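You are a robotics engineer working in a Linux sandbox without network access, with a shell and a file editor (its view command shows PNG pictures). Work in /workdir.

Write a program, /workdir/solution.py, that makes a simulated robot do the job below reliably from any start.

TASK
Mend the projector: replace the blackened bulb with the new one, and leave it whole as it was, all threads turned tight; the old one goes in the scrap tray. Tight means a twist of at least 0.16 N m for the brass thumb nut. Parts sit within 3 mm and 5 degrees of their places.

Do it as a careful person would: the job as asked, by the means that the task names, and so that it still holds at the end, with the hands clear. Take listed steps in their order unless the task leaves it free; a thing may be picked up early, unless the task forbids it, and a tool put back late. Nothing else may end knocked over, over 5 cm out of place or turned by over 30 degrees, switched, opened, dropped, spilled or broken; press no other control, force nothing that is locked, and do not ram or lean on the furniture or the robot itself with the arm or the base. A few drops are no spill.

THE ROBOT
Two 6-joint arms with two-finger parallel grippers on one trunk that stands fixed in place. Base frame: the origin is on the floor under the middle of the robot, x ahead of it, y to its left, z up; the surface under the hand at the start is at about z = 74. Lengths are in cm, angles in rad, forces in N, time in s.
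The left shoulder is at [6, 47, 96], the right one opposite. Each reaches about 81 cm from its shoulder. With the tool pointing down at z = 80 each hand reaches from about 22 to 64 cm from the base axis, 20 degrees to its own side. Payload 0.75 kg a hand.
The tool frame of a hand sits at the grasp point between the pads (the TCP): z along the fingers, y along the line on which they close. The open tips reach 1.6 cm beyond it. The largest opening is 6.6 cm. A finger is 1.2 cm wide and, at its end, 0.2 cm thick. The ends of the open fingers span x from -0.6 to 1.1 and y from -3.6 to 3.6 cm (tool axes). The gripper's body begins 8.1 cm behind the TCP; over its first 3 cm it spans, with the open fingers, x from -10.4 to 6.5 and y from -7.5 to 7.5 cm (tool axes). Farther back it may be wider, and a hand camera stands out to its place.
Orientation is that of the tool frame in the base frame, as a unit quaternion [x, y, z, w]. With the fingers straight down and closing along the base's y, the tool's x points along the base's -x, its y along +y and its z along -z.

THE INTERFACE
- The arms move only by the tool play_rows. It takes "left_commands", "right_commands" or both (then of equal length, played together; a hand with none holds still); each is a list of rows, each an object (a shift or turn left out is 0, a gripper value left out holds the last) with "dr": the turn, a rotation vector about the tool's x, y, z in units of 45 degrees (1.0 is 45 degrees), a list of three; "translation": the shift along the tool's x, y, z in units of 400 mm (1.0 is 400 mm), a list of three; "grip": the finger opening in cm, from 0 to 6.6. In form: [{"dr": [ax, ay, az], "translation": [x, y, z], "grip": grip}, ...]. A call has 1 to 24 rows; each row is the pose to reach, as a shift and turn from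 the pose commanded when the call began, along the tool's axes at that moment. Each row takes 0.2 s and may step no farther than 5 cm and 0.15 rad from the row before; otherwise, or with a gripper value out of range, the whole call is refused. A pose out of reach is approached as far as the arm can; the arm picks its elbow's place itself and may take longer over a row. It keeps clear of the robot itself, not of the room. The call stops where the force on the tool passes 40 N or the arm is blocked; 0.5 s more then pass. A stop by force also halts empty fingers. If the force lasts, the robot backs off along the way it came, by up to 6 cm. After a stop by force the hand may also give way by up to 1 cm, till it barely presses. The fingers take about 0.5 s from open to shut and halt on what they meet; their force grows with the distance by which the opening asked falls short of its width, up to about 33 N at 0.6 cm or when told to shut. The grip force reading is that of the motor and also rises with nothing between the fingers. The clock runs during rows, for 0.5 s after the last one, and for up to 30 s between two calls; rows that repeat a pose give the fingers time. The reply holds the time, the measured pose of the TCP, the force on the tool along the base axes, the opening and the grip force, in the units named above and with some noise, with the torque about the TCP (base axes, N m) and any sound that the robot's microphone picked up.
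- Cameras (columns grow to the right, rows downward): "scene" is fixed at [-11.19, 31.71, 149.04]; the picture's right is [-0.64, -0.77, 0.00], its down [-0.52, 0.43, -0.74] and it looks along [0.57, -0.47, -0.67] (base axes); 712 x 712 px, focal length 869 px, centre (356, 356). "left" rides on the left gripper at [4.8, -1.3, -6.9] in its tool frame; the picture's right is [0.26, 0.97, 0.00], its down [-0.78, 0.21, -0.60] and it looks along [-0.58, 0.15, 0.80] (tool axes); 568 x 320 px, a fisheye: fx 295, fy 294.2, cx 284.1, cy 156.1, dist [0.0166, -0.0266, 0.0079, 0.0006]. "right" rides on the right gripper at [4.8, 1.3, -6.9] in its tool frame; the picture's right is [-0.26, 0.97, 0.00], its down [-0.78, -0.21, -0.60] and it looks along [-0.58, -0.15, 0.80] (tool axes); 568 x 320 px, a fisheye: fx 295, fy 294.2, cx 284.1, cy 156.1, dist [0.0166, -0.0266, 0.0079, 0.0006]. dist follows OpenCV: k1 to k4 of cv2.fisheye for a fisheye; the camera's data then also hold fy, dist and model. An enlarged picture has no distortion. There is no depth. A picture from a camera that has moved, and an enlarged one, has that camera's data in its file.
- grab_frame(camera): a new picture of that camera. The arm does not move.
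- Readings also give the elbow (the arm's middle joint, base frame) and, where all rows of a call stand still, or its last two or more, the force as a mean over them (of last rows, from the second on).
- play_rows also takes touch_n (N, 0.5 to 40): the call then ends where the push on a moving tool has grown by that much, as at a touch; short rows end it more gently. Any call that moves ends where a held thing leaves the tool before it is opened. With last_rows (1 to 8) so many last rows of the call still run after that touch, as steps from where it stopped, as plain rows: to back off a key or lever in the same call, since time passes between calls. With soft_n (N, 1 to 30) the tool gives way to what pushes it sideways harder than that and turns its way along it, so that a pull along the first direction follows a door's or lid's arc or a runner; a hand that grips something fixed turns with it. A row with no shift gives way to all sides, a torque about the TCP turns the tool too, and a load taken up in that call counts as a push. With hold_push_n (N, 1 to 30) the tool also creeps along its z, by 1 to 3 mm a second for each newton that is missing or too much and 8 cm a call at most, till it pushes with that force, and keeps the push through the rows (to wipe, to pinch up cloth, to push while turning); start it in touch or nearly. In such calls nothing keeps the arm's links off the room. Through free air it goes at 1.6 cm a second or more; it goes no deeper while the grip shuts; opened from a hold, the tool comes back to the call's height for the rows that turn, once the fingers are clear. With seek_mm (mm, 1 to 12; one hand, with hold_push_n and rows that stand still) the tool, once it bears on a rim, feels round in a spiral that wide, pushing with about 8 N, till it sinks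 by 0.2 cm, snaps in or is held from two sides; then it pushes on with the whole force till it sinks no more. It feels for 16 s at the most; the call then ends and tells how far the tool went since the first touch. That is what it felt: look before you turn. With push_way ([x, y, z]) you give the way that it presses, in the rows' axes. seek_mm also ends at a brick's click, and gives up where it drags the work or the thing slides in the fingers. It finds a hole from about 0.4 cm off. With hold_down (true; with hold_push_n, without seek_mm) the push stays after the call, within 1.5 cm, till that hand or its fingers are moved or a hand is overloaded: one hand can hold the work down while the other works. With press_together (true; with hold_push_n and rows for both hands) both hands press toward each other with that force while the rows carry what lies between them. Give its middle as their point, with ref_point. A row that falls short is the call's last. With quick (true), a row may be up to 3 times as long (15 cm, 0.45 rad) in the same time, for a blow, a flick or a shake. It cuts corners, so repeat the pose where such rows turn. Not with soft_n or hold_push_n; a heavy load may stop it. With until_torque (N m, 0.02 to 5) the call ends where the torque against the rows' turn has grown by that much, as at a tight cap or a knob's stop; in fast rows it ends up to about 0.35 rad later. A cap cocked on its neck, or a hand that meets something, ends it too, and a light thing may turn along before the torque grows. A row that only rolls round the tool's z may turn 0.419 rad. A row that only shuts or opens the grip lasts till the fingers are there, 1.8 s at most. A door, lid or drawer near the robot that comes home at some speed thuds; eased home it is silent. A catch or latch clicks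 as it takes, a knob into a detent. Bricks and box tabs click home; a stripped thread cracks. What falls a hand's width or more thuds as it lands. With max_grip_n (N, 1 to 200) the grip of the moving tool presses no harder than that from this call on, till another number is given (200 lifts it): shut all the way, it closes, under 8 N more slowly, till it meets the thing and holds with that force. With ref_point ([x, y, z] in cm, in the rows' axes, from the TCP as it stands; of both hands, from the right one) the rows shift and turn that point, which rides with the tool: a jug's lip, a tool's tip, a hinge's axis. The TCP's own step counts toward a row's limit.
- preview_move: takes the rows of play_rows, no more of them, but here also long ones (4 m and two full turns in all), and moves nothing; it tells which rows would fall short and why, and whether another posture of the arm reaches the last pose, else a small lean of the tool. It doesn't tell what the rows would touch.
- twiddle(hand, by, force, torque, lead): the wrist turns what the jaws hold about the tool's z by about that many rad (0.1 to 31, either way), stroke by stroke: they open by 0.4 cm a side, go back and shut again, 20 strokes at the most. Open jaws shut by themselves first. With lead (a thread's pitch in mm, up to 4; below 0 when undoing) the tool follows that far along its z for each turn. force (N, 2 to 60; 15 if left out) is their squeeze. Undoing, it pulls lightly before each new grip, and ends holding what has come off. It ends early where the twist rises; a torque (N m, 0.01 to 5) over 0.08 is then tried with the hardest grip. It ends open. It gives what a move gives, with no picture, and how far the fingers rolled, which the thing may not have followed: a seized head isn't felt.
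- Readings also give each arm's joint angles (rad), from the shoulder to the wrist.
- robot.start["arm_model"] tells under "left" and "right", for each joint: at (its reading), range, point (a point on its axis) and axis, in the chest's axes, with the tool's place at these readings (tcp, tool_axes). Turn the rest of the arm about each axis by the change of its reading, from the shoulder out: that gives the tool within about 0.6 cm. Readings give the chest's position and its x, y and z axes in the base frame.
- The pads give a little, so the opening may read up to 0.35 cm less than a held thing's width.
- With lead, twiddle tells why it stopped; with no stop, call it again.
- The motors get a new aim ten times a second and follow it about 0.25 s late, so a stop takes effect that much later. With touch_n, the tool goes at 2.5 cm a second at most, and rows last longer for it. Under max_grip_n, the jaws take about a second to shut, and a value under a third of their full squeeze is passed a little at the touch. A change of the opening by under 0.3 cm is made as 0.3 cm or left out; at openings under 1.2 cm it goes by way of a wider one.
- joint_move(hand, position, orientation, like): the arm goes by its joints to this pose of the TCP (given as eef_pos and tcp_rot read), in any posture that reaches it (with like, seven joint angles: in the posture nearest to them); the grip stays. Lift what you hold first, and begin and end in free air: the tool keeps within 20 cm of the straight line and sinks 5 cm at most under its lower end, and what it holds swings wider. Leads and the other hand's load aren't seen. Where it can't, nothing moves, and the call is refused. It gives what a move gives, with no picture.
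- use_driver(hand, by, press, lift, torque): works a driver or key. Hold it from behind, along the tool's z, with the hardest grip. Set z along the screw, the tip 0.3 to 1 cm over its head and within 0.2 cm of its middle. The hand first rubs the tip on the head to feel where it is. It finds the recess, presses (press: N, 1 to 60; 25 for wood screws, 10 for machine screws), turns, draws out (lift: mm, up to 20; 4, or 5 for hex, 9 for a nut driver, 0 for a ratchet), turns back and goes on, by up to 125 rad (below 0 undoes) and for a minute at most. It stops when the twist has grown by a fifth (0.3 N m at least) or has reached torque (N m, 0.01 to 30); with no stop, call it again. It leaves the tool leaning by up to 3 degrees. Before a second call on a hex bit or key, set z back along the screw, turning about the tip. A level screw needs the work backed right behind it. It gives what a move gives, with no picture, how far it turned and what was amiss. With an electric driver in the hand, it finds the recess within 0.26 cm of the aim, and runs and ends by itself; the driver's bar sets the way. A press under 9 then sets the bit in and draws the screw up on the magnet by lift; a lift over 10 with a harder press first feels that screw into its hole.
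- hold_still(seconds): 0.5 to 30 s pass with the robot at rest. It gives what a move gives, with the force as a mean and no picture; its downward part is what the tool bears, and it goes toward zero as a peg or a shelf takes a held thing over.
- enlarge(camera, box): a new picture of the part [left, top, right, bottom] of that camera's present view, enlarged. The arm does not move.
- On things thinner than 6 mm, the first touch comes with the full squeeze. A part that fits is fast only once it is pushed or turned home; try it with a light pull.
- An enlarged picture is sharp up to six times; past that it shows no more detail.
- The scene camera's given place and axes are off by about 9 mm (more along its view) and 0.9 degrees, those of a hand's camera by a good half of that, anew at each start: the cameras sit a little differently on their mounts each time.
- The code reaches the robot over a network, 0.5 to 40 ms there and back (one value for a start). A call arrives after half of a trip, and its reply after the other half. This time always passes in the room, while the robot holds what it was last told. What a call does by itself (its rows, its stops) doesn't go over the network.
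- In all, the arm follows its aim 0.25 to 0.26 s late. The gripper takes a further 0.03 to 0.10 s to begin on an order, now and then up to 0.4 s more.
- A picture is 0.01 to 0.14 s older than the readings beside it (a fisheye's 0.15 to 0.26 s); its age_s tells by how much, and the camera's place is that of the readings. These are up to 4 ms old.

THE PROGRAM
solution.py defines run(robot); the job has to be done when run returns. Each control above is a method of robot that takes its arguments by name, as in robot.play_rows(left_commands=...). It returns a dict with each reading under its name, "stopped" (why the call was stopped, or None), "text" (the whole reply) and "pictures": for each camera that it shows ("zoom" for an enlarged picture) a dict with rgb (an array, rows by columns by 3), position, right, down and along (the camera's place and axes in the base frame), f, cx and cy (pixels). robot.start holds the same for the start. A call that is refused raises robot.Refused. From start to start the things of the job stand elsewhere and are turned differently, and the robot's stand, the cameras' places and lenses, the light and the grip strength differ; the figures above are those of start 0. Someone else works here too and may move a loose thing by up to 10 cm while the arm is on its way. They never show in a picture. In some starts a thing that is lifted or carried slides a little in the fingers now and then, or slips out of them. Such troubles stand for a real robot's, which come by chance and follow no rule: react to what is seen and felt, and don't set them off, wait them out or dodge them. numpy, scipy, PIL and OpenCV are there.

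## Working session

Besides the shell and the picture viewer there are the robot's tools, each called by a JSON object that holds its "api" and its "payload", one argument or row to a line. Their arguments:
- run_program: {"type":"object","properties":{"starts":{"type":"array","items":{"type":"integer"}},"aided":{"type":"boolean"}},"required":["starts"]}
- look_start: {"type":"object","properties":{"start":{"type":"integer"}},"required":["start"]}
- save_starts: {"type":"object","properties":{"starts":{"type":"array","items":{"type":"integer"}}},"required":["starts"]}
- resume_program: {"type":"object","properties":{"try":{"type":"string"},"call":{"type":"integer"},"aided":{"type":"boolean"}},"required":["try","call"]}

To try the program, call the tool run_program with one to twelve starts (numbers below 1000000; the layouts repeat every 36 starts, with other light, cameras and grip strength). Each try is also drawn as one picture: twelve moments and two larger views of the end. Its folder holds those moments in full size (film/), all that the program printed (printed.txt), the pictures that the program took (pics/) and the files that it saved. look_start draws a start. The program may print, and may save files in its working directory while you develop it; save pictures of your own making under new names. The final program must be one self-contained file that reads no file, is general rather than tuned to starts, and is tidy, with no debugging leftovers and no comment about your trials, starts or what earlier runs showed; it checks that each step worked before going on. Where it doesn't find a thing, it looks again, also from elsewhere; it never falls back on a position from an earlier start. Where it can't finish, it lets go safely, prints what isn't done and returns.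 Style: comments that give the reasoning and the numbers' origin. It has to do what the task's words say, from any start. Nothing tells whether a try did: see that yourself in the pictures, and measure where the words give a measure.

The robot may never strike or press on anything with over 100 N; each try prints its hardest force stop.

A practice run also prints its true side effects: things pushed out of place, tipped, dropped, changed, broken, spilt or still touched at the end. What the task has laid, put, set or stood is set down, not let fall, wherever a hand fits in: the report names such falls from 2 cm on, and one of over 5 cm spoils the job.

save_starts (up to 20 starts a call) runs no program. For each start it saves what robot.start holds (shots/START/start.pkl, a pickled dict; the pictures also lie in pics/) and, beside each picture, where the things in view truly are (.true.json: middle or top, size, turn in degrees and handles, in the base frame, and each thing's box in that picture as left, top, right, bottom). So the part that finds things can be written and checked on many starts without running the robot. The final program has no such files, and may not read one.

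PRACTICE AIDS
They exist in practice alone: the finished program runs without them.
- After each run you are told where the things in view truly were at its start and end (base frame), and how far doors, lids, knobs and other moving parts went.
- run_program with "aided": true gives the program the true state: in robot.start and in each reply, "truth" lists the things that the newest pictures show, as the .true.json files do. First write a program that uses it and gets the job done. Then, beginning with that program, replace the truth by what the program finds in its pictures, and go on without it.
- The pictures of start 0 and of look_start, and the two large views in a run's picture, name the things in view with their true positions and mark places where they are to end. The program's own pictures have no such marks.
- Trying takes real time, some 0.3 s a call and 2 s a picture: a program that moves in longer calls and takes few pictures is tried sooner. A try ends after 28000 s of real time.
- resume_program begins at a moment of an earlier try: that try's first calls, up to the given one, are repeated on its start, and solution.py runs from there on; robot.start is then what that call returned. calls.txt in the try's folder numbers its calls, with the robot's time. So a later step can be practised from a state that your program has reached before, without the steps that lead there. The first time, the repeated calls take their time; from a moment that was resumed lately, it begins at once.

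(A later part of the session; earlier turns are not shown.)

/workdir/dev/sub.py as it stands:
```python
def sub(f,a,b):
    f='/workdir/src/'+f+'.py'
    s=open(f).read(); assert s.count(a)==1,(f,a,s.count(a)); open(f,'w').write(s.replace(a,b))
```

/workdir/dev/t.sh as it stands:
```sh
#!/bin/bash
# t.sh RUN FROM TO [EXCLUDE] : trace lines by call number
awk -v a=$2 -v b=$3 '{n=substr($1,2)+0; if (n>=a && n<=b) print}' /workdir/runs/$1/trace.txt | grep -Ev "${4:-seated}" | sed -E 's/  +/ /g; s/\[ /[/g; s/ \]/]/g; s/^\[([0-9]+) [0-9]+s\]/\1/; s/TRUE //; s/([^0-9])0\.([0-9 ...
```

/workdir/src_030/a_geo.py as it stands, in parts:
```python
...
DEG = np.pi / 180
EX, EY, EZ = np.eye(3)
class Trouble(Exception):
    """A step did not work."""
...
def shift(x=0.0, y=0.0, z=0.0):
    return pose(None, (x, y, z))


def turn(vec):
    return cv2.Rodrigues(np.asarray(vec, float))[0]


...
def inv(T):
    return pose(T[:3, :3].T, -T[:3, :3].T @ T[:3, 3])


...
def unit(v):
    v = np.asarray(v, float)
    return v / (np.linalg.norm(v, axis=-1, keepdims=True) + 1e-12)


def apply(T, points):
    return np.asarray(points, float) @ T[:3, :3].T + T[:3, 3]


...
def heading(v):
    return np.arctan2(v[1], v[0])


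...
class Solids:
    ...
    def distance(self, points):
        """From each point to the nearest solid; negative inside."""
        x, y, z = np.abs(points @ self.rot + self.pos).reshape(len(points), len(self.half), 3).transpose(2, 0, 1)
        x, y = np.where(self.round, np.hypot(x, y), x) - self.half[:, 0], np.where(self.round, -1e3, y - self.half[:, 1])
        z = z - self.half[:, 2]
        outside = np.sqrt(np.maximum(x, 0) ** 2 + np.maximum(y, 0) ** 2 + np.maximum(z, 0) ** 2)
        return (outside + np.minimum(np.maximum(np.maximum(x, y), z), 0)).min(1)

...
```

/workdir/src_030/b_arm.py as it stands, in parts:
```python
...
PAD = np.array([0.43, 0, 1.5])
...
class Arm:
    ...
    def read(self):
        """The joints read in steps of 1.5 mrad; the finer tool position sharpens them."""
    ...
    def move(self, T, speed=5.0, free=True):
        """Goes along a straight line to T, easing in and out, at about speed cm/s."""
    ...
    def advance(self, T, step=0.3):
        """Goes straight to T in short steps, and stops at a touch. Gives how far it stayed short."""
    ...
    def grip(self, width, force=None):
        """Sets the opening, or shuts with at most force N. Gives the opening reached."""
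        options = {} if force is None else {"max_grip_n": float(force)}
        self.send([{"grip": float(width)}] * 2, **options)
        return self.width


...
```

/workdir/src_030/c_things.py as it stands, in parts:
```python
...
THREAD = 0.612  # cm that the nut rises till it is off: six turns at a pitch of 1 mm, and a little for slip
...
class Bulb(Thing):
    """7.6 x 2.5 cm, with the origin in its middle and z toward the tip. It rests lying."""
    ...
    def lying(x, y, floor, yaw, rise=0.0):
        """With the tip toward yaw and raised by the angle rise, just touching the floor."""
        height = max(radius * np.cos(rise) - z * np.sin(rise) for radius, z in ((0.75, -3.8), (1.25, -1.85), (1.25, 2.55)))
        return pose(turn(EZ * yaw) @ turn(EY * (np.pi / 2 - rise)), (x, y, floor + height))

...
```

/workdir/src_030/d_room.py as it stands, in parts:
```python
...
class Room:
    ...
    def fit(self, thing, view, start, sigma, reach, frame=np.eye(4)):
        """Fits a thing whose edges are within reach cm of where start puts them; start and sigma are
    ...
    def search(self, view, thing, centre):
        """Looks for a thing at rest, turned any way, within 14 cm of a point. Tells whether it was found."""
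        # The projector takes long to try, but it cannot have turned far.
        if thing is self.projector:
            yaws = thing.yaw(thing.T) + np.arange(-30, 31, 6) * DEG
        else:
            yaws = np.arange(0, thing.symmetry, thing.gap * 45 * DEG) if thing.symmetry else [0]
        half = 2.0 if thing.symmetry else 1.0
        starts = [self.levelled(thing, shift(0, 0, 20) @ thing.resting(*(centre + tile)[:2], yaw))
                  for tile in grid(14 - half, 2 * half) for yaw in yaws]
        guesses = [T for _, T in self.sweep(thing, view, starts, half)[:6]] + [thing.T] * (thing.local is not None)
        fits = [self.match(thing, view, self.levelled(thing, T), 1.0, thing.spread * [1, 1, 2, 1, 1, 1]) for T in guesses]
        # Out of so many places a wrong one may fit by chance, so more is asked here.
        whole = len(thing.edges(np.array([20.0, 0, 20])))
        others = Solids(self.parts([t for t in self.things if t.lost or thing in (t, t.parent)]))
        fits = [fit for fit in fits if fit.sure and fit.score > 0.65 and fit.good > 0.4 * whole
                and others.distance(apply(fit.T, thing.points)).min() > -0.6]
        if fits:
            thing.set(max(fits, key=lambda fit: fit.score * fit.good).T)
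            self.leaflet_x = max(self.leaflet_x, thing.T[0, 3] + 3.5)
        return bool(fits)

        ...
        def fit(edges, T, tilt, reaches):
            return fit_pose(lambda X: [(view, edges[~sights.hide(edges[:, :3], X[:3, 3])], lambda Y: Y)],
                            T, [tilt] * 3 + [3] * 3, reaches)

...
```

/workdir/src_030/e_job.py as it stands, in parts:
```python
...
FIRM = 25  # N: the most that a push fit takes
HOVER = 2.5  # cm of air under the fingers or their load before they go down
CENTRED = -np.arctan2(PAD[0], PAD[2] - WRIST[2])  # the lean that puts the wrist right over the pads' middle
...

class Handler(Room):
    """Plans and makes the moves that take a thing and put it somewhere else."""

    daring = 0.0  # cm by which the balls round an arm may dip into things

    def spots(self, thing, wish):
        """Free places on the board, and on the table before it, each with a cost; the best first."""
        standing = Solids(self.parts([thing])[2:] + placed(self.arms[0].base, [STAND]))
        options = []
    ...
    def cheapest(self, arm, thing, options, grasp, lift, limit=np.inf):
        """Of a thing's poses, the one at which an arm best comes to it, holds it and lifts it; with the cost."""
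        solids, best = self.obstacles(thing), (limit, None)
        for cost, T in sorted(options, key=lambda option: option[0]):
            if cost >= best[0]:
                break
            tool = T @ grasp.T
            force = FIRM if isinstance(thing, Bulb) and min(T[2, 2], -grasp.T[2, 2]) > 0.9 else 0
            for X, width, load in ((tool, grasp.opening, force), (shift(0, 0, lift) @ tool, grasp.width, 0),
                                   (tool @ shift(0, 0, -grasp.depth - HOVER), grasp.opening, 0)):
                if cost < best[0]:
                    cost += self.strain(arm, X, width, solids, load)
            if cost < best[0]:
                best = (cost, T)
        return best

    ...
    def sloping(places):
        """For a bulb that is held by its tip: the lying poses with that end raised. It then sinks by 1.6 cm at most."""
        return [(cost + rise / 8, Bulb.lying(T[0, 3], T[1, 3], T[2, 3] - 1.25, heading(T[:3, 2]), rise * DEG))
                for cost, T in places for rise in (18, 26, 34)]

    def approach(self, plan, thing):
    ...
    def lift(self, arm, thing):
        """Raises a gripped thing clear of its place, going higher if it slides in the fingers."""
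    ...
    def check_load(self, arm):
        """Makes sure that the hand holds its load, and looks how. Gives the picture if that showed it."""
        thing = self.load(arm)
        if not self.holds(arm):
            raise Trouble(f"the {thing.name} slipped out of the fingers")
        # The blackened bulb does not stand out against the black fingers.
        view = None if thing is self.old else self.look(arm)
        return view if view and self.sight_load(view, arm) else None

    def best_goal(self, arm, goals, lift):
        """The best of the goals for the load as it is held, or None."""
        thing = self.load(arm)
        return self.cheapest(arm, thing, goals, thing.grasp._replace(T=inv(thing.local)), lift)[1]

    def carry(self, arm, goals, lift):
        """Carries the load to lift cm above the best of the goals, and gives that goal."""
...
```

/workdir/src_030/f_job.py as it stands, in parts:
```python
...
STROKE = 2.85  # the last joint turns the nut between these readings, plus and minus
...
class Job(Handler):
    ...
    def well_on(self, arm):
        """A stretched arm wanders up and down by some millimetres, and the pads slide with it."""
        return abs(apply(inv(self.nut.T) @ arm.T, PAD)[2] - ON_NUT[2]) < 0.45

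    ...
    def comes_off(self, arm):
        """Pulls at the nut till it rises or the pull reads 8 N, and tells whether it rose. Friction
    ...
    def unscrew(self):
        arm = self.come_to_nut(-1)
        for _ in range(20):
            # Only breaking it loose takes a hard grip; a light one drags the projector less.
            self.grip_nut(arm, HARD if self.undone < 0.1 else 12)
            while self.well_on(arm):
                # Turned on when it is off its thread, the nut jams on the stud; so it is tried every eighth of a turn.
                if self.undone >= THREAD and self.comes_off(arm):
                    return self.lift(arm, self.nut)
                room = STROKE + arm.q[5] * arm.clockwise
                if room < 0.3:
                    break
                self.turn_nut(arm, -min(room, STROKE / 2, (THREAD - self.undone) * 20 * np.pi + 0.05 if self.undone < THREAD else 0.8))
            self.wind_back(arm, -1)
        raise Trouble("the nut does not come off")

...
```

```bash
cd /workdir && ls runs/030_start116 runs/030_start134 | head -50; W=170 bash dev/t.sh 030_start116 270 330; echo; W=170 bash dev/t.sh 030_start134 280 325; cat dev/p4.py | head -40
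```

```text
runs/030_start116:
calls.txt
film
film.png
log.pkl
pics
printed.txt
s0_0.state
s10_479.state
s11_536.state
s12_628.state
s13_665.state
s14_775.state
s1_43.state
s2_47.state
s3_170.state
s4_185.state
s5_221.state
s6_255.state
s7_290.state
s8_395.state
s9_450.state
solution.py
trace.txt

runs/030_start134:
calls.txt
film
film.png
log.pkl
pics
printed.txt
s0_0.state
s14_549.state
s1_42.state
s2_46.state
s3_168.state
s4_183.state
s5_218.state
s6_253.state
s7_289.state
solution.py
trace.txt
271 travel left [-.37 4.64 92.04] q [.97 .63 1.11 -.04 1.39 -.61] err [-.23 -.2 -.16] .1s
272 match projector OK 55 94 .87 [-.1 9.8 82.6] y-90 t0 err [-.03 .14 .07]
275 match projector OK 52 84 .92 [-.1 9.8 82.6] y-90 t0 err [.16 -.03 .04]
282 advance left [-.03 3.87 87.05] short .01 F [-1.8 2.6 1.3] err [.12 -.21 .01]
283 pinch old bulb 2.38 pad in thing [-.05 -.19 1.36]
284 push left 8 at [-.1 3.69 87.01] F [-4.9 8.1 -14.1] w 2.38
285 push left 12 at [-.1 3.69 87.01] F [-6.5 8.4 -16.6] w 2.38
286 heard: pop
286 push left 16 at [-0. 3.16 87.99] F [1.6 -2.6 -2.5] w 2.38
288 push right 0 at [-1.84 -1.5 81.16] F [-1.6 -1.7 2.5] w .0
290 ===== 7 lay the old bulb in the tray
292 travel right [-9.94 -47.64 105.57] q [-.08 -.5 2.05 .09 1.59 .04] err [-.11 .03 -.08] .1s
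296 travel left [-11. 38.21 81.09] q [-.07 .51 2.2 .52 1.34 2.37] err [.11 .01 -.08] 3.2s
302 advance left [-11. 38.21 77.79] short .93 F [-2. 1.8 7.2] err [.02 .02 .93]
305 heard: crash
306 match old bulb NO 0 33 .18 [496.2 993.9 -6000.7] y115 t106 err [-508.47 -956.91 6075.95]
308 travel left [-16.82 38.92 92.25] q [.53 -.58 2.55 -.05 1.16 .02] err [.11 .08 .06] .1s
309 match old bulb NO 19 31 .84 [496.2 993.9 -6000.7] y115 t106 err [-503.32 -963.49 6076.96]
309 match old bulb NO 26 67 .48 [496.2 993.9 -6000.7] y115 t106 err [-503.66 -960.42 6076.95]
309 match old bulb NO 16 29 .81 [496.2 993.9 -6000.7] y115 t106 err [-503.17 -963.86 6076.96]
309 match old bulb OK 23 34 .65 [496.2 993.9 -6000.7] y115 t106 err [-501.74 -965.78 6076.94]
309 match old bulb NO 0 16 .46 [496.2 993.9 -6000.7] y115 t106 err [-501.17 -964.89 6076.95]
309 match old bulb OK 39 69 .51 [496.2 993.9 -6000.7] y115 t106 err [-494.83 -954.87 6076.98]
309 match old bulb NO 0 68 .07 [496.2 993.9 -6000.7] y115 t106 err [-507.85 -958.53 6075.95]
309 search old bulb False [-12.19 36.31 75.25] 2.7s 
310 travel left [-15.56 32.21 92.25] q [.78 -.37 2.42 -.04 1.1 1.66] err [-.05 .24 -.14] .1s
311 match old bulb NO 30 69 .49 [496.2 993.9 -6000.7] y115 t106 err [-514.13 -958.4 6075.95]
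311 match old bulb NO 30 69 .49 [496.2 993.9 -6000.7] y115 t106 err [-514.13 -958.41 6075.95]
311 match old bulb NO 10 23 .78 [496.2 993.9 -6000.7] y115 t106 err [-502.11 -963.64 6076.94]
311 match old bulb NO 10 24 .78 [496.2 993.9 -6000.7] y115 t106 err [-502.1 -963.65 6076.95]
311 match old bulb NO 11 25 .76 [496.2 993.9 -6000.7] y115 t106 err [-502.44 -963.72 6076.94]
311 match old bulb NO 10 24 .78 [496.2 993.9 -6000.7] y115 t106 err [-502.12 -963.64 6076.95]
311 match old bulb NO 7 69 .04 [496.2 993.9 -6000.7] y115 t106 err [-509.35 -958.09 6075.94]
311 search old bulb False [-12.19 36.31 75.25] 2.7s 
313 travel left [-10.43 41.32 92.25] q [.29 -.37 2.41 -.04 1.1 -1.64] err [-0. -.12 -.01] .1s
314 match old bulb NO 14 17 .89 [496.2 993.9 -6000.7] y115 t106 err [-502.49 -965.1 6076.94]
314 match old bulb NO 25 63 .59 [496.2 993.9 -6000.7] y115 t106 err [-503.28 -960.26 6076.92]
314 match old bulb NO 15 17 .89 [496.2 993.9 -6000.7] y115 t106 err [-502.49 -965.1 6076.94]
314 match old bulb NO 23 60 .55 [496.2 993.9 -6000.7] y115 t106 err [-503.46 -960.32 6076.95]
314 match old bulb NO 18 28 .73 [496.2 993.9 -6000.7] y115 t106 err [-503.06 -966.16 6076.95]
314 match old bulb NO 12 24 .81 [496.2 993.9 -6000.7] y115 t106 err [-503.07 -963.31 6076.95]
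314 match old bulb NO 0 71 .04 [496.2 993.9 -6000.7] y115 t106 err [-508.05 -956.74 6075.95]
314 search old bulb False [-12.19 36.31 75.25] 2.8s 
315 travel left [-13.49 35.84 93.25] q [.58 -.4 2.4 -.05 1.15 .01] err [.12 .13 -.04] .1s
316 match old bulb NO 35 70 .58 [496.2 993.9 -6000.7] y115 t106 err [-504.87 -957.39 6076.97]
316 match old bulb NO 27 59 .47 [496.2 993.9 -6000.7] y115 t106 err [-494.24 -954.97 6076.95]
316 match old bulb NO 20 46 .58 [496.2 993.9 -6000.7] y115 t106 err [-492.46 -955.14 6076.96]
316 match old bulb NO 31 60 .47 [496.2 993.9 -6000.7] y115 t106 err [-494.2 -954.97 6076.94]
316 match old bulb NO 26 64 .49 [496.2 993.9 -6000.7] y115 t106 err [-503.66 -960.47 6076.97]
316 match old bulb NO 23 63 .50 [496.2 993.9 -6000.7] y115 t106 err [-503.37 -960.13 6076.96]
316 match old bulb NO 14 62 .26 [496.2 993.9 -6000.7] y115 t106 err [-509.21 -956.91 6075.95]
316 search old bulb False [-9. 33. 76.25] 3.0s 
317 travel left [-12.43 25.05 93.25] q [.89 -.13 2.16 -.05 1.12 .02] err [-.11 -.03 -.08] .1s
318 match old bulb NO 28 63 .64 [496.2 993.9 -6000.7] y115 t106 err [-503.58 -960.7 6076.94]
318 match old bulb NO 24 49 .43 [496.2 993.9 -6000.7] y115 t106 err [-501.04 -975.33 6076.97]
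318 match old bulb NO 12 33 .56 [496.2 993.9 -6000.7] y115 t106 err [-500.71 -983.61 6076.97]
318 match old bulb NO 19 49 .38 [496.2 993.9 -6000.7] y115 t106 err [-501.12 -979.19 6076.94]
318 match old bulb NO 19 42 .40 [496.2 993.9 -6000.7] y115 t106 err [-501.08 -978.08 6076.94]
318 match old bulb NO 20 49 .35 [496.2 993.9 -6000.7] y115 t106 err [-501.2 -979.12 6076.96]
318 match old bulb NO 0 0 .00 [496.2 993.9 -6000.7] y115 t106 err [-508.32 -957.67 6075.95]
318 search old bulb False [-9. 21. 76.25] 2.9s 
319 travel left [6.41 28.36 93.25] q [.48 .27 1.65 -.04 1.23 1.54] err [-.08 -.13 -.14] .1s
320 match old bulb NO 18 48 .53 [496.2 993.9 -6000.7] y115 t106 err [-500.93 -955.54 6076.96]
320 match old bulb NO 24 62 .50 [496.2 993.9 -6000.7] y115 t106 err [-497.59 -958.52 6076.96]
320 match old bulb NO 22 68 .54 [496.2 993.9 -6000.7] y115 t106 err [-501.68 -955.55 6076.96]
320 match old bulb NO 21 70 .46 [496.2 993.9 -6000.7] y115 t106 err [-486.08 -963.66 6075.95]
320 match old bulb NO 24 62 .50 [496.2 993.9 -6000.7] y115 t106 err [-497.59 -958.52 6076.96]
320 match old bulb NO 20 45 .56 [496.2 993.9 -6000.7] y115 t106 err [-489.75 -964.42 6076.95]
320 match old bulb NO 5 59 .12 [496.2 993.9 -6000.7] y115 t106 err [-508.99 -958.15 6075.94]
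320 search old bulb False [9. 33. 76.25] 3.0s 
321 travel left [4.54 23.89 93.25] q [.6 .28 1.62 -.05 1.24 .01] err [-.06 -0. -.03] .1s
322 match old bulb NO 0 0 .00 [496.2 993.9 -6000.7] y115 t106 err [-494.12 -979.46 6076.95]
322 match old bulb NO 0 0 .00 [496.2 993.9 -6000.7] y115 t106 err [-494.12 -979.46 6076.95]
322 match old bulb NO 6 10 .91 [496.2 993.9 -6000.7] y115 t106 err [-487.9 -962.92 6076.94]
322 match old bulb NO 0 0 .00 [496.2 993.9 -6000.7] y115 t106 err [-494.48 -978.7 6076.95]
322 match old bulb NO 0 0 .00 [496.2 993.9 -6000.7] y115 t106 err [-494.12 -979.06 6076.95]
322 match old bulb NO 6 10 .91 [496.2 993.9 -6000.7] y115 t106 err [-487.89 -962.9 6076.94]
322 match old bulb NO 0 0 .00 [496.2 993.9 -6000.7] y115 t106 err [-508.3 -957.66 6075.95]
322 search old bulb False [9. 21. 76.25] 2.6s 
323 travel left [-11.61 12.63 93.25] q [1.08 .2 1.75 -.05 1.2 .02] err [.01 .03 -.35] .1s
324 match old bulb NO 18 37 .49 [496.2 993.9 -6000.7] y115 t106 err [-501. -993.03 6076.96]
324 match old bulb NO 17 44 .49 [496.2 993.9 -6000.7] y115 t106 err [-501.1 -993.08 6076.95]
324 match old bulb NO 20 39 .51 [496.2 993.9 -6000.7] y115 t106 err [-500.78 -975.48 6076.94]
324 match old bulb NO 19 46 .38 [496.2 993.9 -6000.7] y115 t106 err [-500.98 -985.14 6076.95]
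324 match old bulb OK 24 40 .48 [496.2 993.9 -6000.7] y115 t106 err [-500.83 -975.47 6076.96]
324 match old bulb NO 20 38 .51 [496.2 993.9 -6000.7] y115 t106 err [-500.78 -975.55 6076.94]
324 match old bulb NO 0 0 .00 [496.2 993.9 -6000.7] y115 t106 err [-508.31 -957.67 6075.95]
324 search old bulb False [-9. 8. 76.25] 2.6s 
325 travel left [5.2 11.7 93.25] q [.8 .56 1.18 -.04 1.41 .01] err [-.14 -.08 -0.] .1s
326 match old bulb NO 0 23 .12 [496.2 993.9 -6000.7] y115 t106 err [-493.11 -987.94 6076.95]
326 match old bulb NO 12 31 .46 [496.2 993.9 -6000.7] y115 t106 err [-489.78 -979.3 6076.95]
326 match old bulb NO 12 36 .42 [496.2 993.9 -6000.7] y115 t106 err [-489.54 -979.74 6076.95]
326 match old bulb NO 24 69 .46 [496.2 993.9 -6000.7] y115 t106 err [-486.15 -988.32 6076.59]
326 match old bulb NO 26 69 .46 [496.2 993.9 -6000.7] y115 t106 err [-486.18 -988.38 6076.65]
326 match old bulb NO 0 24 .15 [496.2 993.9 -6000.7] y115 t106 err [-493.05 -987.87 6076.95]
326 match old bulb NO 0 0 .00 [496.2 993.9 -6000.7] y115 t106 err [-508.27 -957.75 6075.95]
326 search old bulb False [9. 8. 76.25] 2.5s 
327 travel left [-9.87 48.6 105.77] q [-.08 -.49 2.03 -.03 1.59 -.07] err [-.01 -.01 .18] .1s
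328 travel right [-11.55 -10.66 93.25] q [1.06 .23 1.71 .06 1.21 .13] err [.05 -.28 -.28] .1s
330 match old bulb NO 21 49 .37 
330 match old bulb OK 23 37 .45 
330 match old bulb NO 18 33 .53 
330 match old bulb NO 15 33 .58 
330 match old bulb NO 18 32 .50 
330 match old bulb NO 17 37 .60 
330 match old bulb NO 0 0 .00 
330 search old bulb False [-9. -6. 76.25] 2.6s 

281 advance left [-.14 3.92 87.12] short -.35 F [1.3 -2.1 1.8] err [.02 .11 -.36]
282 pinch old bulb 2.35 pad in thing [.01 .12 1.04]
283 push left 8 at [-.13 4.03 86.75] F [4.5 -7.3 -2.] w 2.35
284 push left 12 at [-.14 4.02 86.76] F [5.3 -6.5 -6.7] w 2.35
285 heard: pop
285 push left 16 at [-.12 3.6 87.71] F [1.6 -4.2 -3.] w 2.38
287 push right 0 at [-1.94 -1.55 81.26] F [-.6 -1. 0.] w .0
289 ===== 7 lay the old bulb in the tray
291 travel right [-9.88 -47.69 105.94] q [-.08 -.5 2.05 .08 1.55 -.05] err [-.09 -.06 -.04] .1s
294 travel left [-10.52 37.78 80.47] q [-.07 .5 2.21 .56 1.31 -.19] err [-.01 -.09 .03] 2.8s
304 advance left [-10.52 37.78 77.17] short .20 F [1.9 2. 7.2] err [.17 -.09 .2]
308 match old bulb NO 17 69 .24 [-16.9 41.4 75.3] y137 t90 err [6.44 -4.85 -.04]
309 travel left [-16.64 38.81 92.25] q [.53 -.57 2.55 -.05 1.16 .09] err [.1 .19 -.06] .1s
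310 match old bulb NO 34 69 .51 [-16.9 41.4 75.3] y137 t90 err [19.08 -2.41 .93]
310 match old bulb NO 25 69 .43 [-16.9 41.4 75.3] y137 t90 err [9.44 -7.72 .95]
310 match old bulb NO 31 69 .52 [-16.9 41.4 75.3] y137 t90 err [18.31 -2.45 .93]
310 match old bulb NO 29 68 .41 [-16.9 41.4 75.3] y137 t90 err [7.76 -5.53 .93]
310 match old bulb NO 22 58 .53 [-16.9 41.4 75.3] y137 t90 err [9.78 -8.56 .94]
310 match old bulb NO 19 24 .67 [-16.9 41.4 75.3] y137 t90 err [11.1 -12.89 .96]
310 match old bulb NO 9 68 .07 [-16.9 41.4 75.3] y137 t90 err [5.15 -6.34 -.06]
310 search old bulb False [-12.03 36.18 75.25] 2.5s 
311 travel left [-15.42 32.09 92.25] q [.79 -.36 2.42 -.04 1.11 1.72] err [-.21 .2 -.18] .1s
312 match old bulb OK 59 69 .86 [-16.9 41.4 75.3] y137 t90 err [-.14 -.17 -.11]
312 match old bulb NO 36 71 .68 [-16.9 41.4 75.3] y137 t90 err [-.9 -5.33 -.04]
312 match old bulb OK 59 69 .86 [-16.9 41.4 75.3] y137 t90 err [-.14 -.17 -.11]
312 match old bulb NO 32 71 .68 [-16.9 41.4 75.3] y137 t90 err [-1.1 -5.28 -.05]
312 match old bulb NO 37 70 .62 [-16.9 41.4 75.3] y137 t90 err [-.64 -5.26 -.05]
312 match old bulb NO 36 68 .54 [-16.9 41.4 75.3] y137 t90 err [-4.52 -3. -.06]
312 match old bulb NO 5 68 .06 [-16.9 41.4 75.3] y137 t90 err [4.03 -5.54 -.06]
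312 search old bulb True [-12.03 36.18 75.25] 2.6s [-17.04 41.23 75.19] rot [-36.77 84.47 36.75]
312 plan old bulb inf 1.6s None
312 plan old bulb 11.2 1.9s ('left', 'lean 67', array([.17, .06, 2.22]))
315 travel left [-13.09 43.06 80.05] q [.1 .25 2.37 .11 1.04 -2.48] err [.42 -.29 .03] .1s
316 match old bulb NO 26 54 .29 [-20. 31.6 75.3] y-34 t90 err [4.4 11.37 -.07]
316 TROUBLE the old bulb is not where it was
320 ===== 1 find the old bulb
323 TROUBLE the left arm fell short of [-22.1 39.6 92.2]
exec(open('/workdir/dev/v.py').read())
BANK=pickle.load(open('/workdir/dev/bank.pkl','rb'))
def world(s,flip=0,d=(0,0),cal=None):
    room=Job(FakeRobot(s)); T=truths(s); o=np.array(T['brass thumb nut']['centre'])*[1,1,0]
    near=sorted(BANK,key=lambda r:np.linalg.norm(r[2]-o))
    for i,a in enumerate(room.arms):
        a.base=shift(*-o)@shift(*d)
        if cal is not None: D,a.faults,a.mount=near[cal][i]; a.base=D@a.base
        a.q=a.posture(room.rest_pose(a)); a.aim=a.q.copy()
    t=T['scrap tray']; c=t['centre']-o; room.tray.set(room.tray.resting(c[0],c[1],t['yaw']*DEG+(0 if t['size'][0]<t['size'][1] else np.pi/2)))
    t=T['new bulb']; c=t['centre']-o; room.new.set(room.new.resting(c[0],c[1],(t['yaw']+90+180*flip)*DEG)); room.leaflet_x=max(11.5,c[0]+3.5)
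    return room,o
if __name__=='__main__':
  for s in map(int,sys.argv[1:]):
    self,o=world(s); out=f'{s} {o[:2].round()}'
    self.nut.set(self.nut.resting(-6,36,0)); self.cover.set(self.cover.resting(4,30,0)); self.glass.set(self.glass.resting(-6,30,0))
    for arm in self.arms:
        home, solids, options = heading(arm.shoulder - self.projector.T[:3, 3]), self.obstacles(), []
        for x, lean, swing, yaw in itertools.product((-1.5, 1.5), (28,35, 43, 50, 57,65), range(-60,61,15), range(0, 360, 30)):
            T = pose(tipped(home + swing * DEG, lean * DEG) @ tool_down(yaw * DEG), apply(self.projector.T, (x, -0.75, 0))) @ shift(*-PAD)
            T = shift(0, 0, self.projector.T[2, 3] + 0.6 - apply(T, finger_pair(0))[:, 2].min()) @ T
            room = np.hypot(*(apply(T, BODY) - self.old.T[:3, 3])[:, :2].T).min()
            if room > 7: options.append((round(float(self.strain(arm, T, 0, solids, 14) + 25 / room),1), x,lean,swing,yaw,round(float(room),1)))
        options.sort(); out+=f' | {arm.side} n={sum(o[0]<99 for o in options)} {options[:2]}'
    print(out,flush=True)
```

```bash
cd /workdir && (OMP_NUM_THREADS=1 timeout 560 python3 dev/k.py 1 > /tmp/k1_before.txt 2>&1; cat /tmp/k1_before.txt | cut -c1-200)
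```

```text
0/1 21s nut:L>(-6,36) cov:L>(5,36) hea:L>(-6,30) old:L>(-12,36) old:L>(-0,-18) new:R new:L hea:L cov:L nut:L
1/1 22s nut:L>(-6,36) cov:L>(5,36) hea:L>(-6,30) old:L>(-12,36) old:L>(-0,-18) new:R new:L hea:L cov:L nut:L
2/1 16s nut:L>(-6,36) cov:L>(5,36) hea:L>(-6,30) old:L>(2,-16) new:R>(-7,-9) new:R new:L hea:L cov:L nut:L
3/1 22s nut:L>(-6,36) cov:L>(5,30) hea:L>(-6,30) old:L>(-0,-18) new:L>(-13,-6) new:L new:L hea:L cov:L nut:L
4/1 18s nut:L>(-6,36) cov:L>(5,30) hea:L>(-6,30) old:L>(-14,-6) old:R>(-0,-18) new:R new:L hea:L cov:L nut:L
5/1 36s nut:L>(-6,36) cov:L>(5,36) hea:L>(-6,30) old:L>(-14,3) old:L>(-9,-14) new:R>(-13,0) new:L new:L hea:L cov:L nut:L
6/1 18s nut:R>(-14,9) cov:L>(5,30) hea:L>(-6,30) old:L>(-14,-9) old:R>(-0,-18) new:R new:L hea:L cov:L nut:R
7/1 13s nut:L>(-6,36) cov:L>(5,36) hea:L>(-6,30) old:L>(-8,-15) new:R new:L hea:L cov:L nut:L
8/1 29s nut:L>(-6,36) cov:L>(5,36) hea:L>(-6,30) old:L>(-12,36) old:L>(-13,-6) old:R>(5,-18) new:R new:L hea:L cov:L nut:L
9/1 14s nut:L>(-6,36) cov:L>(5,36) hea:L>(-6,30) old:L>(0,-18) new:R new:L hea:L cov:L nut:L
10/1 23s nut:L>(-6,36) cov:L>(5,30) hea:L>(-6,30) old:L>(-8,-15) new:R>(-13,0) new:L new:L hea:L cov:L nut:L
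11/1 33s nut:L>(-6,36) cov:L>(5,36) hea:L>(-6,30) old:L>(-12,-3) old:R>(-9,-14) new:R>(-13,-3) new:L new:L hea:L cov:L nut:L
12/1 29s nut:L>(-6,36) cov:L>(5,30) hea:L>(-6,30) old:L>(-7,-16) new:R>(-14,-3) new:L new:L hea:L cov:L nut:L
13/1 17s nut:L>(-6,36) cov:L>(5,30) hea:L>(-6,30) old:L>(-5,-15) old:R>(8,-15) new:R new:L hea:L cov:L nut:L
14/1 18s nut:L>(-6,36) cov:L>(5,30) hea:L>(-6,30) old:L>(-14,-6) old:R>(-1,-18) new:R new:L hea:L cov:L nut:L
15/1 28s nut:L>(-6,36) cov:L>(5,36) hea:L>(-6,30) old:L>(-12,36) old:L>(-0,-18) new:L>(-7,-6) new:R new:L hea:L cov:L nut:L
16/1 22s nut:L>(-6,36) cov:L>(5,36) hea:L>(-6,30) old:L>(-12,36) old:L>(-0,-18) new:R new:L hea:L cov:L nut:L
17/1 25s nut:L>(-6,36) cov:L>(5,36) hea:L>(-6,30) old:L>(0,-18) new:R>(-13,-3) new:L new:L hea:L cov:L nut:L
18/1 29s nut:L>(-6,36) cov:L>(5,30) hea:L>(-6,30) old:L>(-14,-12) old:R>(2,-19) new:R>(-14,-9) new:L new:L hea:L cov:L nut:L
19/1 21s nut:L>(-6,36) cov:L>(5,30) hea:L>(-6,30) old:L>(-0,-18) new:L>(-14,-0) new:L new:L hea:L cov:L nut:L
20/1 13s nut:L>(-6,36) cov:L>(5,30) hea:L>(-6,30) old:L>(3,-19) new:L new:L hea:L cov:L nut:L
21/1 23s nut:L>(-6,36) cov:L>(5,36) hea:L>(-6,30) old:L>(0,-18) new:R>(-13,-6) new:R new:L hea:L cov:L nut:L
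22/1 13s nut:L>(-6,36) cov:L>(5,30) hea:L>(-6,30) old:L>(6,-15) new:L new:L hea:L cov:L nut:L
23/1 13s nut:L>(-6,36) cov:L>(5,36) hea:L>(-6,30) old:L>(0,-18) new:R new:L hea:L cov:L nut:L
24/1 24s nut:L>(-6,36) cov:L>(5,36) hea:L>(-6,30) old:L>(-5,-18) new:R>(-13,-6) new:L new:L hea:L cov:L nut:L
25/1 19s nut:L>(-6,36) cov:L>(5,30) hea:L>(-6,30) old:L>(-0,-18) new:R>(-13,-6) new:L new:L hea:L cov:L nut:L
26/1 31s nut:L>(-6,36) cov:L>(5,36) hea:L>(-6,30) old:L>(-12,36) old:L>(-7,-9) old:R>(-0,-18) new:R>(-7,-6) new:R new:L hea:L cov:L nut:L
27/1 18s nut:L>(-6,36) cov:L>(5,30) hea:L>(-6,30) old:L>(-14,-6) old:R>(2,-17) new:R new:L hea:L cov:L nut:L
28/1 19s nut:L>(-6,36) cov:L>(5,30) hea:L>(-6,30) old:L>(1,-20) new:L>(-7,-9) new:R new:L hea:L cov:L nut:L
29/1 22s nut:L>(-6,36) cov:L>(5,36) hea:L>(-6,30) old:L>(-12,36) old:L>(-0,-18) new:R new:L hea:L cov:L nut:L
30/1 12s nut:L>(-6,36) cov:L>(5,30) hea:L>(-6,30) old:L>(8,-14) new:L new:L hea:L cov:L nut:L
31/1 19s nut:L>(-6,36) cov:L>(5,30) hea:L>(-6,30) old:L>(7,-16) new:R>(-13,-9) new:L new:L hea:L cov:L nut:L
32/1 21s nut:L>(-6,36) cov:L>(5,30) hea:L>(-6,30) old:L>(-8,-15) new:L>(-13,-3) new:L new:L hea:L cov:L nut:L
33/1 25s nut:L>(-6,36) cov:L>(5,36) hea:L>(-6,30) old:L>(-9,-14) new:R>(-13,0) new:L new:L hea:L cov:L nut:L
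34/1 35s nut:L>(-6,36) cov:L>(5,36) hea:L>(-6,30) old:L>(-14,-6) old:R>(4,-16) new:L>(-14,-3) new:L new:L hea:L cov:L nut:L
35/1 20s nut:L>(-6,36) cov:L>(5,30) hea:L>(-6,30) old:L>(-0,-18) new:L>(-14,-6) new:L new:L hea:L cov:L nut:L
```

```bash
cd /workdir && cat > /tmp/e1.py <<'EOF'
exec(open('dev/sub.py').read())
sub('e_job','''class Handler(Room):''','''def slopes(thing, T, least):
    """Whether this is a bulb that neither stands nor lies: its tip is raised by more than least degrees."""
    return isinstance(thing, Bulb) and np.sin(least * DEG) < T[2, 2] < 0.95


def swung_down(T, tool):
    """The poses of a sloping bulb and of the tool at its tip, once the bulb has swung down about its base."""
    axis = T[:3, 2]
    base, level, held = T[:3, 3] - 3.8 * axis, unit(axis * [1, 1, 0]), EZ * apply(inv(T) @ tool, PAD)
    flat = Bulb.lying(*(base + 3.8 * level)[:2], base[2] - 0.75 * level @ axis, heading(axis))
    return flat, shift(*apply(flat, held) - apply(T, held)) @ tool


class Handler(Room):''')
sub('e_job','''HOVER = 2.5 ''','''STEEP = 37  # degrees: let go at less of a slope, a bulb sinks by 1.6 cm at most
HOVER = 2.5 ''')
sub('e_job','''            force = FIRM if isinstance(thing, Bulb) and min(T[2, 2], -grasp.T[2, 2]) > 0.9 else 0
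            for X, width, load in ((tool, grasp.opening, force), (shift(0, 0, lift) @ tool, grasp.width, 0),
                                   (tool @ shift(0, 0, -grasp.depth - HOVER), grasp.opening, 0)):
''','''            # A finger below a sloping bulb would flip it.
            if slopes(thing, T, 15) and abs(tool[2, 1]) > 0.2:
                continue
            force = FIRM if isinstance(thing, Bulb) and min(T[2, 2], -grasp.T[2, 2]) > 0.94 else 0
            last = swung_down(T, tool)[1] if slopes(thing, T, STEEP) else tool @ shift(0, 0, -grasp.depth - HOVER)
            for X, width, load in ((tool, grasp.opening, force), (shift(0, 0, lift) @ tool, grasp.width, 0), (last, grasp.opening, 0)):
''')
sub('e_job','''        """For a bulb that is held by its tip: the lying poses with that end raised. It then sinks by 1.6 cm at most."""
        return [(cost + rise / 8, Bulb.lying(T[0, 3], T[1, 3], T[2, 3] - 1.25, heading(T[:3, 2]), rise * DEG))
                for cost, T in places for rise in (18, 26, 34)]
''','''        """For a bulb that is held by its tip: the lying poses with that end raised about the base."""
        return [(cost + extra, Bulb.lying(*apply(T, EZ * 3.8 * (np.cos(rise * DEG) - 1)) - 1.25 * EZ, heading(T[:3, 2]), rise * DEG))
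                for cost, T in places for rise, extra in ((18, 2.2), (26, 3.2), (34, 4.2), (45, 1.5), (62, 2.0))]
''')
sub('e_job','''        thing = self.load(arm)
        arm.move(shift(0, 0, 1.5) @ goal @ inv(thing.local))
        short = arm.advance(shift(0, 0, -0.8) @ goal @ inv(thing.local)) - 0.8
        if short > 1.3:
            raise Trouble(f"something is under the {thing.name}")
''','''        thing = self.load(arm)
        tool, steep = goal @ inv(thing.local), slopes(thing, goal, STEEP)
        if steep:
            # So light a grip lets the bulb pivot between the pads.
            arm.grip(0, 8)
            arm.move(tool, 2.5, False)
            goal, tool = swung_down(goal, tool)
            thing.local = inv(tool) @ goal
        arm.move(shift(0, 0, 1.5) @ tool, 3.0, not steep)
        # The load may sit higher in the fingers than it seems to, so it is the touch that counts.
        if arm.advance(shift(0, 0, -2.5) @ tool) > 2.5 + 1.3:
            raise Trouble(f"something is under the {thing.name}")
''')
sub('d_room','''others.distance(apply(fit.T, thing.points)).min() > -0.6]''','''others.distance(np.vstack([apply(fit.T, thing.points), fit.T[:3, 3]])).min() > -0.6]''')
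sub('f_job','''            while self.well_on(arm):
                # Turned on when it is off its thread, the nut jams on the stud; so it is tried every eighth of a turn.
                if self.undone >= THREAD and self.comes_off(arm):
                    return self.lift(arm, self.nut)
                room = STROKE + arm.q[5] * arm.clockwise
                if room < 0.3:
                    break
''','''            while True:
                room = (STROKE + arm.q[5] * arm.clockwise) * self.well_on(arm)
                # Off its thread, the nut jams on the stud if it is turned on, and falls if it is let go of.
                # So toward the end it is tried every eighth of a turn, and before each new grip.
                if self.undone >= THREAD - 0.05 * (room < 0.3) and self.comes_off(arm):
                    return self.lift(arm, self.nut)
                if room < 0.3:
                    break
''')
EOF
python3 /tmp/e1.py && grep -n "def fill" -A12 src/a_geo.py && grep -h " load " runs/030_*/trace.txt | awk '{print}' | sed -E 's/  +/ /g; s/\[ /[/g' | python3 -c "
import sys,re
rows=[]
for l in sys.stdin:
    m=re.search(r'load (.*) (OK|NO) (\d+) (\d+) ([-\d.]+) d \[([^]]*)\] \[([^]]*)\] w ([\d.]+)(.*)',l)
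    d=[float(x) for x in m[6].split()]; r=[float(x) for x in m[7].split()]
    e=re.search(r'err \[([^]]*)\]',m[9]); e=max(abs(float(x)) for x in e[1].split()) if e else -1
    if max(map(abs,d))>0.5 or max(map(abs,r))>8 or e>0.6 or m[2]=='NO' or float(m[5])<0.4: print(m[1],m[2],m[3],m[4],m[5],d,[round(x) for x in r],'err',e)
"
```

```text
121:def fill(part, step):
122-    """Points on the faces of a box or cylinder, about step cm apart."""
123-    at, half, is_round = part
124-    grid = np.stack(np.meshgrid(*(np.linspace(-1, 1, int(2 * h / step) + 2) for h in half)), -1).reshape(-1, 3)
125-    grid = grid[np.abs(grid).max(1) > 0.99]
126-    if is_round:
127-        grid[:, :2] = unit(grid[:, :2]) * np.abs(grid[:, :2]).max(1, keepdims=True)
128-    return apply(at, grid * half)
129-
130-
131-class Solids:
132-    """Boxes and cylinders, for distances and lines of sight."""
133-
new bulb OK 47 49 0.12 [-0.0, 0.0, -0.04] [0, 0, 0] err 0.26
new bulb OK 44 49 0.05 [0.02, 0.0, -0.02] [0, 0, 0] err 0.34
new bulb OK 40 42 0.00 [-0.01, 0.01, 0.03] [0, -1, 0] err 0.33
new bulb OK 41 48 0.15 [0.02, -0.01, -0.06] [0, 0, 0] err 0.26
new bulb OK 44 48 0.03 [-0.01, 0.01, 0.01] [0, 0, 0] err 0.32
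new bulb OK 28 40 -0.59 [0.04, 0.0, 0.06] [0, 1, 0] err 0.29
new bulb OK 31 32 -0.21 [-0.0, -0.01, 0.0] [0, 0, 0] err 0.17
new bulb OK 32 33 -0.16 [0.01, -0.0, 0.01] [0, 0, 0] err 0.22
new bulb OK 29 32 -0.16 [0.0, 0.01, 0.01] [0, 0, 0] err 0.18
new bulb OK 57 60 0.37 [-0.02, -0.0, 0.01] [0, 0, 0] err 0.24
new bulb OK 56 60 0.37 [-0.01, 0.0, 0.01] [0, 0, 0] err 0.27
new bulb OK 56 60 0.37 [-0.0, 0.0, -0.0] [0, 0, 0] err 0.29
new bulb OK 59 60 0.38 [-0.0, 0.0, 0.0] [0, 0, 0] err 0.3
new bulb OK 54 60 0.38 [0.0, 0.0, -0.0] [0, 0, 0] err 0.24
new bulb NO 18 29 0.41 [0.0, 0.0, 0.0] [0, 0, 0] err 0.25
new bulb OK 20 35 0.06 [0.03, 1.0, 2.16] [0, -7, 0] err 2.36
new bulb NO 11 37 0.10 [0.0, 0.0, 0.0] [0, 0, 0] err 1.91
new bulb OK 54 59 0.39 [0.01, 0.0, -0.02] [0, 0, 0] err 0.19
new bulb OK 52 59 0.38 [-0.01, -0.0, 0.01] [0, 0, 0] err 0.26
new bulb OK 59 62 0.39 [-0.0, -0.0, -0.0] [0, 0, 0] err 0.24
cover OK 175 175 1.00 [0.37, -0.0, 1.3] [0, 0, 0] err 0.16
new bulb OK 47 49 0.00 [0.02, 0.01, -0.05] [0, 0, 0] err 0.24
new bulb OK 48 49 0.07 [-0.0, 0.0, 0.0] [0, 0, 0] err 0.22
new bulb OK 37 42 -0.06 [0.03, -0.01, -0.02] [0, 0, 0] err 0.3
new bulb OK 51 55 0.28 [0.01, -0.0, -0.02] [0, 0, 0] err 0.38
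new bulb OK 51 55 0.29 [0.01, -0.01, -0.02] [0, 0, 0] err 0.33
new bulb OK 52 55 0.29 [-0.0, 0.0, 0.0] [0, 0, 0] err 0.36
new bulb OK 51 55 0.28 [-0.01, 0.0, 0.01] [0, 0, 0] err 0.33
new bulb OK 50 55 0.28 [-0.0, 0.0, 0.01] [0, 0, 0] err 0.27
new bulb OK 39 44 0.25 [0.01, -0.01, -0.02] [0, 0, 0] err 0.38
new bulb OK 54 61 0.31 [0.03, -0.01, -0.04] [0, 0, 0] err 0.28
new bulb OK 54 61 0.37 [-0.05, 0.01, 0.06] [0, 0, 0] err 0.29
new bulb OK 56 61 0.37 [-0.01, 0.0, 0.01] [0, -1, 0] err 0.27
new bulb OK 57 60 0.28 [-0.17, 0.0, 0.03] [0, 0, 0] err 0.21
new bulb OK 45 52 0.32 [-0.01, 0.02, 0.02] [0, 0, 0] err 0.25
new bulb OK 48 51 0.34 [0.01, 0.01, -0.04] [0, -2, 0] err 0.35
new bulb OK 45 53 0.24 [-0.01, -0.01, 0.02] [0, 0, 0] err 0.28
new bulb OK 42 45 0.04 [0.01, -0.0, -0.02] [0, 0, 0] err 0.24
nut OK 28 28 0.91 [-0.29, -0.0, 0.25] [0, -16, 0] err 0.21
nut OK 32 43 0.24 [-0.09, 0.01, 1.76] [0, -30, 0] err 1.76
nut OK 33 44 0.24 [0.04, -0.01, -0.04] [0, 0, 0] err 1.74
nut OK 29 49 0.29 [-0.48, -0.02, 1.69] [0, 15, 0] err 3.72
new bulb OK 36 37 0.46 [-0.03, -0.01, -0.02] [0, -1, 0] err 22.28
new bulb OK 36 37 0.47 [-0.01, 0.0, 0.02] [0, 0, 0] err 21.99
new bulb OK 34 37 -0.00 [-0.0, -0.01, -0.01] [0, 0, 0] err 15.25
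new bulb OK 35 37 0.01 [0.0, -0.0, -0.01] [0, 0, 0] err 15.48
new bulb OK 32 33 -0.14 [-0.0, 0.0, 0.01] [0, -1, 0] err 15.4
```

```bash
cd /workdir && grep -H " load " runs/02*/trace.txt runs/01[5-9]*/trace.txt 2>/dev/null | sed -E 's/  +/ /g; s/\[ /[/g' | python3 -c "
import sys,re
for l in sys.stdin:
    m=re.search(r'runs/(\S+)/trace.txt:\[(\d+).*load (.*) (OK|NO) (\d+) (\d+) ([-\d.]+) d \[([^]]*)\] \[([^]]*)\] w ([\d.]+)(.*)',l)
    if not m: continue
    d=[float(x) for x in m[8].split()]; r=[float(x) for x in m[9].split()]
    e=re.search(r'err \[([^]]*)\]',m[11]); e=max(abs(float(x)) for x in e[1].split()) if e else -1
    if max(map(abs,d))>0.45 or max(map(abs,r))>8 or e>0.7 or m[4]=='NO': print(m[1],m[2],m[3],m[4],m[5],m[6],m[7],d,[round(x) for x in r],'err',e)
" | head -50; grep -n "new bulb OK 20 35" runs/030*/trace.txt | cut -c1-60
```

```text
020_start41 600 nut OK 34 34 0.90 [0.01, 0.01, 0.47] [0, 0, 0] err 0.14
020_start41 614 nut NO 15 22 0.17 [0.0, 0.0, 0.0] [0, 0, 0] err 0.51
020_start41 620 nut NO 17 35 0.22 [0.0, 0.0, 0.0] [0, 0, 0] err 0.53
020_start41 635 nut NO 15 22 0.21 [0.0, 0.0, 0.0] [0, 0, 0] err 0.53
020_start41 641 nut NO 17 32 0.27 [0.0, 0.0, 0.0] [0, 0, 0] err 0.52
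020_start41 654 nut NO 15 22 0.21 [0.0, 0.0, 0.0] [0, 0, 0] err 0.54
020_start41 660 nut NO 16 31 0.15 [0.0, 0.0, 0.0] [0, 0, 0] err 0.57
020_start41 672 nut NO 15 24 0.02 [0.0, 0.0, 0.0] [0, 0, 0] err 0.52
020_start41 678 nut NO 15 43 0.13 [0.0, 0.0, 0.0] [0, 0, 0] err 0.52
020_start41 693 nut NO 15 21 0.12 [0.0, 0.0, 0.0] [0, 0, 0] err 0.53
020_start41 699 nut NO 18 44 0.05 [0.0, 0.0, 0.0] [0, 0, 0] err 0.52
020_start41 713 nut NO 16 22 0.09 [0.0, 0.0, 0.0] [0, 0, 0] err 0.59
020_start41 719 nut NO 17 38 -0.08 [0.0, 0.0, 0.0] [0, 0, 0] err 0.54
020_start41 736 nut NO 15 22 0.13 [0.0, 0.0, 0.0] [0, 0, 0] err 0.52
020_start41 742 nut NO 17 31 0.15 [0.0, 0.0, 0.0] [0, 0, 0] err 0.53
020_start41 759 nut NO 19 31 0.16 [0.0, 0.0, 0.0] [0, 0, 0] err 0.57
020_start46 140 nut OK 27 32 0.31 [0.02, 0.01, 0.44] [0, -15, 0] err 0.46
020_start46 145 nut OK 26 32 0.34 [-0.04, -0.02, 0.09] [0, 0, 0] err 0.78
020_start46 503 cover OK 155 161 0.99 [-0.05, -0.02, 0.56] [0, 1, 0] err 0.08
021_start48 355 new bulb NO 19 25 0.58 [0.0, 0.0, 0.0] [0, 0, 0] err 0.23
021_start48 357 new bulb NO 18 25 0.57 [0.0, 0.0, 0.0] [0, 0, 0] err 0.19
021_start48 360 new bulb NO 16 20 0.53 [0.0, 0.0, 0.0] [0, 0, 0] err 0.14
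021_start54 147 nut OK 30 31 0.89 [-0.18, -0.02, -0.67] [0, -6, 0] err 0.11
021_start55 191 cover OK 158 161 0.99 [0.14, 0.0, 0.6] [0, 0, 0] err 0.22
021_start74 188 heat glass OK 99 104 0.57 [0.0, 0.01, 0.9] [0, -1, 0] err 0.06
022_start76 679 cover OK 152 165 -0.15 [-0.4, -0.0, 3.03] [0, 32, 0] err 1.21
022_start76 687 cover OK 152 169 0.12 [-0.03, -0.0, -0.03] [0, 0, 0] err 1.13
022_start77 221 heat glass OK 100 100 0.64 [0.04, 0.01, 0.64] [0, 0, 0] err 0.17
022_start82 378 cover OK 166 168 0.97 [0.08, 0.02, 0.65] [0, 1, 0] err 0.23
022_start82 688 cover OK 164 167 0.98 [0.13, 0.01, 0.47] [0, 0, 0] err 0.05
022_start82 736 nut OK 31 32 0.89 [-0.1, -0.02, 0.2] [0, -15, 0] err 0.19
022_start82 740 nut OK 33 35 0.93 [0.33, 0.02, 0.64] [0, 29, 0] err 0.09
022_start84 219 nut OK 24 31 0.79 [-0.44, 0.02, -0.54] [0, -16, 0] err 0.23
022_start85 646 cover OK 151 164 -0.15 [-0.42, -0.01, 3.2] [0, 31, 0] err 1.08
022_start85 654 cover OK 154 170 0.15 [0.02, 0.0, 0.02] [0, 0, 0] err 1.19
022_start90 227 nut OK 24 38 0.04 [0.08, 0.0, 0.38] [0, -15, 0] err 0.98
022_start90 229 nut OK 23 41 0.09 [0.02, -0.0, -0.0] [0, 1, 0] err 0.87
022_start90 232 nut NO 15 43 0.01 [0.0, 0.0, 0.0] [0, 0, 0] err 0.84
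022_start91 232 cover OK 160 165 0.99 [0.18, 0.02, 0.61] [0, 0, 0] err 0.17
022_start91 374 new bulb OK 39 76 0.03 [0.08, 0.23, -0.09] [0, -27, 1] err 0.61
022_start91 486 heat glass OK 110 114 0.60 [0.05, 0.03, 1.86] [0, 0, 0] err 0.33
022_start97 187 nut OK 22 33 0.56 [0.17, 0.04, -0.62] [0, 30, 0] err 0.55
016_start20 178 nut OK 24 33 0.88 [-0.06, 0.05, 0.48] [0, 0, 0] err 0.24
016_start20 211 cover NO 62 170 0.53 [0.0, 0.0, 0.0] [0, 0, 0] err 2.61
016_start6 179 nut OK 24 33 0.78 [-0.14, -0.04, 0.55] [0, -1, 0] err 0.39
016_start6 217 cover OK 111 152 0.91 [0.47, -0.01, -0.48] [0, 0, 0] err 0.09
017_start1 359 new bulb NO 27 50 0.13 [0.0, 0.0, 0.0] [0, 0, 0] err 0.15
017_start1 376 new bulb NO 21 49 0.16 [0.0, 0.0, 0.0] [0, 0, 0] err 0.15
017_start1 386 new bulb NO 14 33 0.01 [0.0, 0.0, 0.0] [0, 0, 0] err 0.11
017_start1 399 new bulb NO 28 48 0.17 [0.0, 0.0, 0.0] [0, 0, 0] err 0.14
runs/030_start120/trace.txt:272:[363 737s]  load new bulb OK
```

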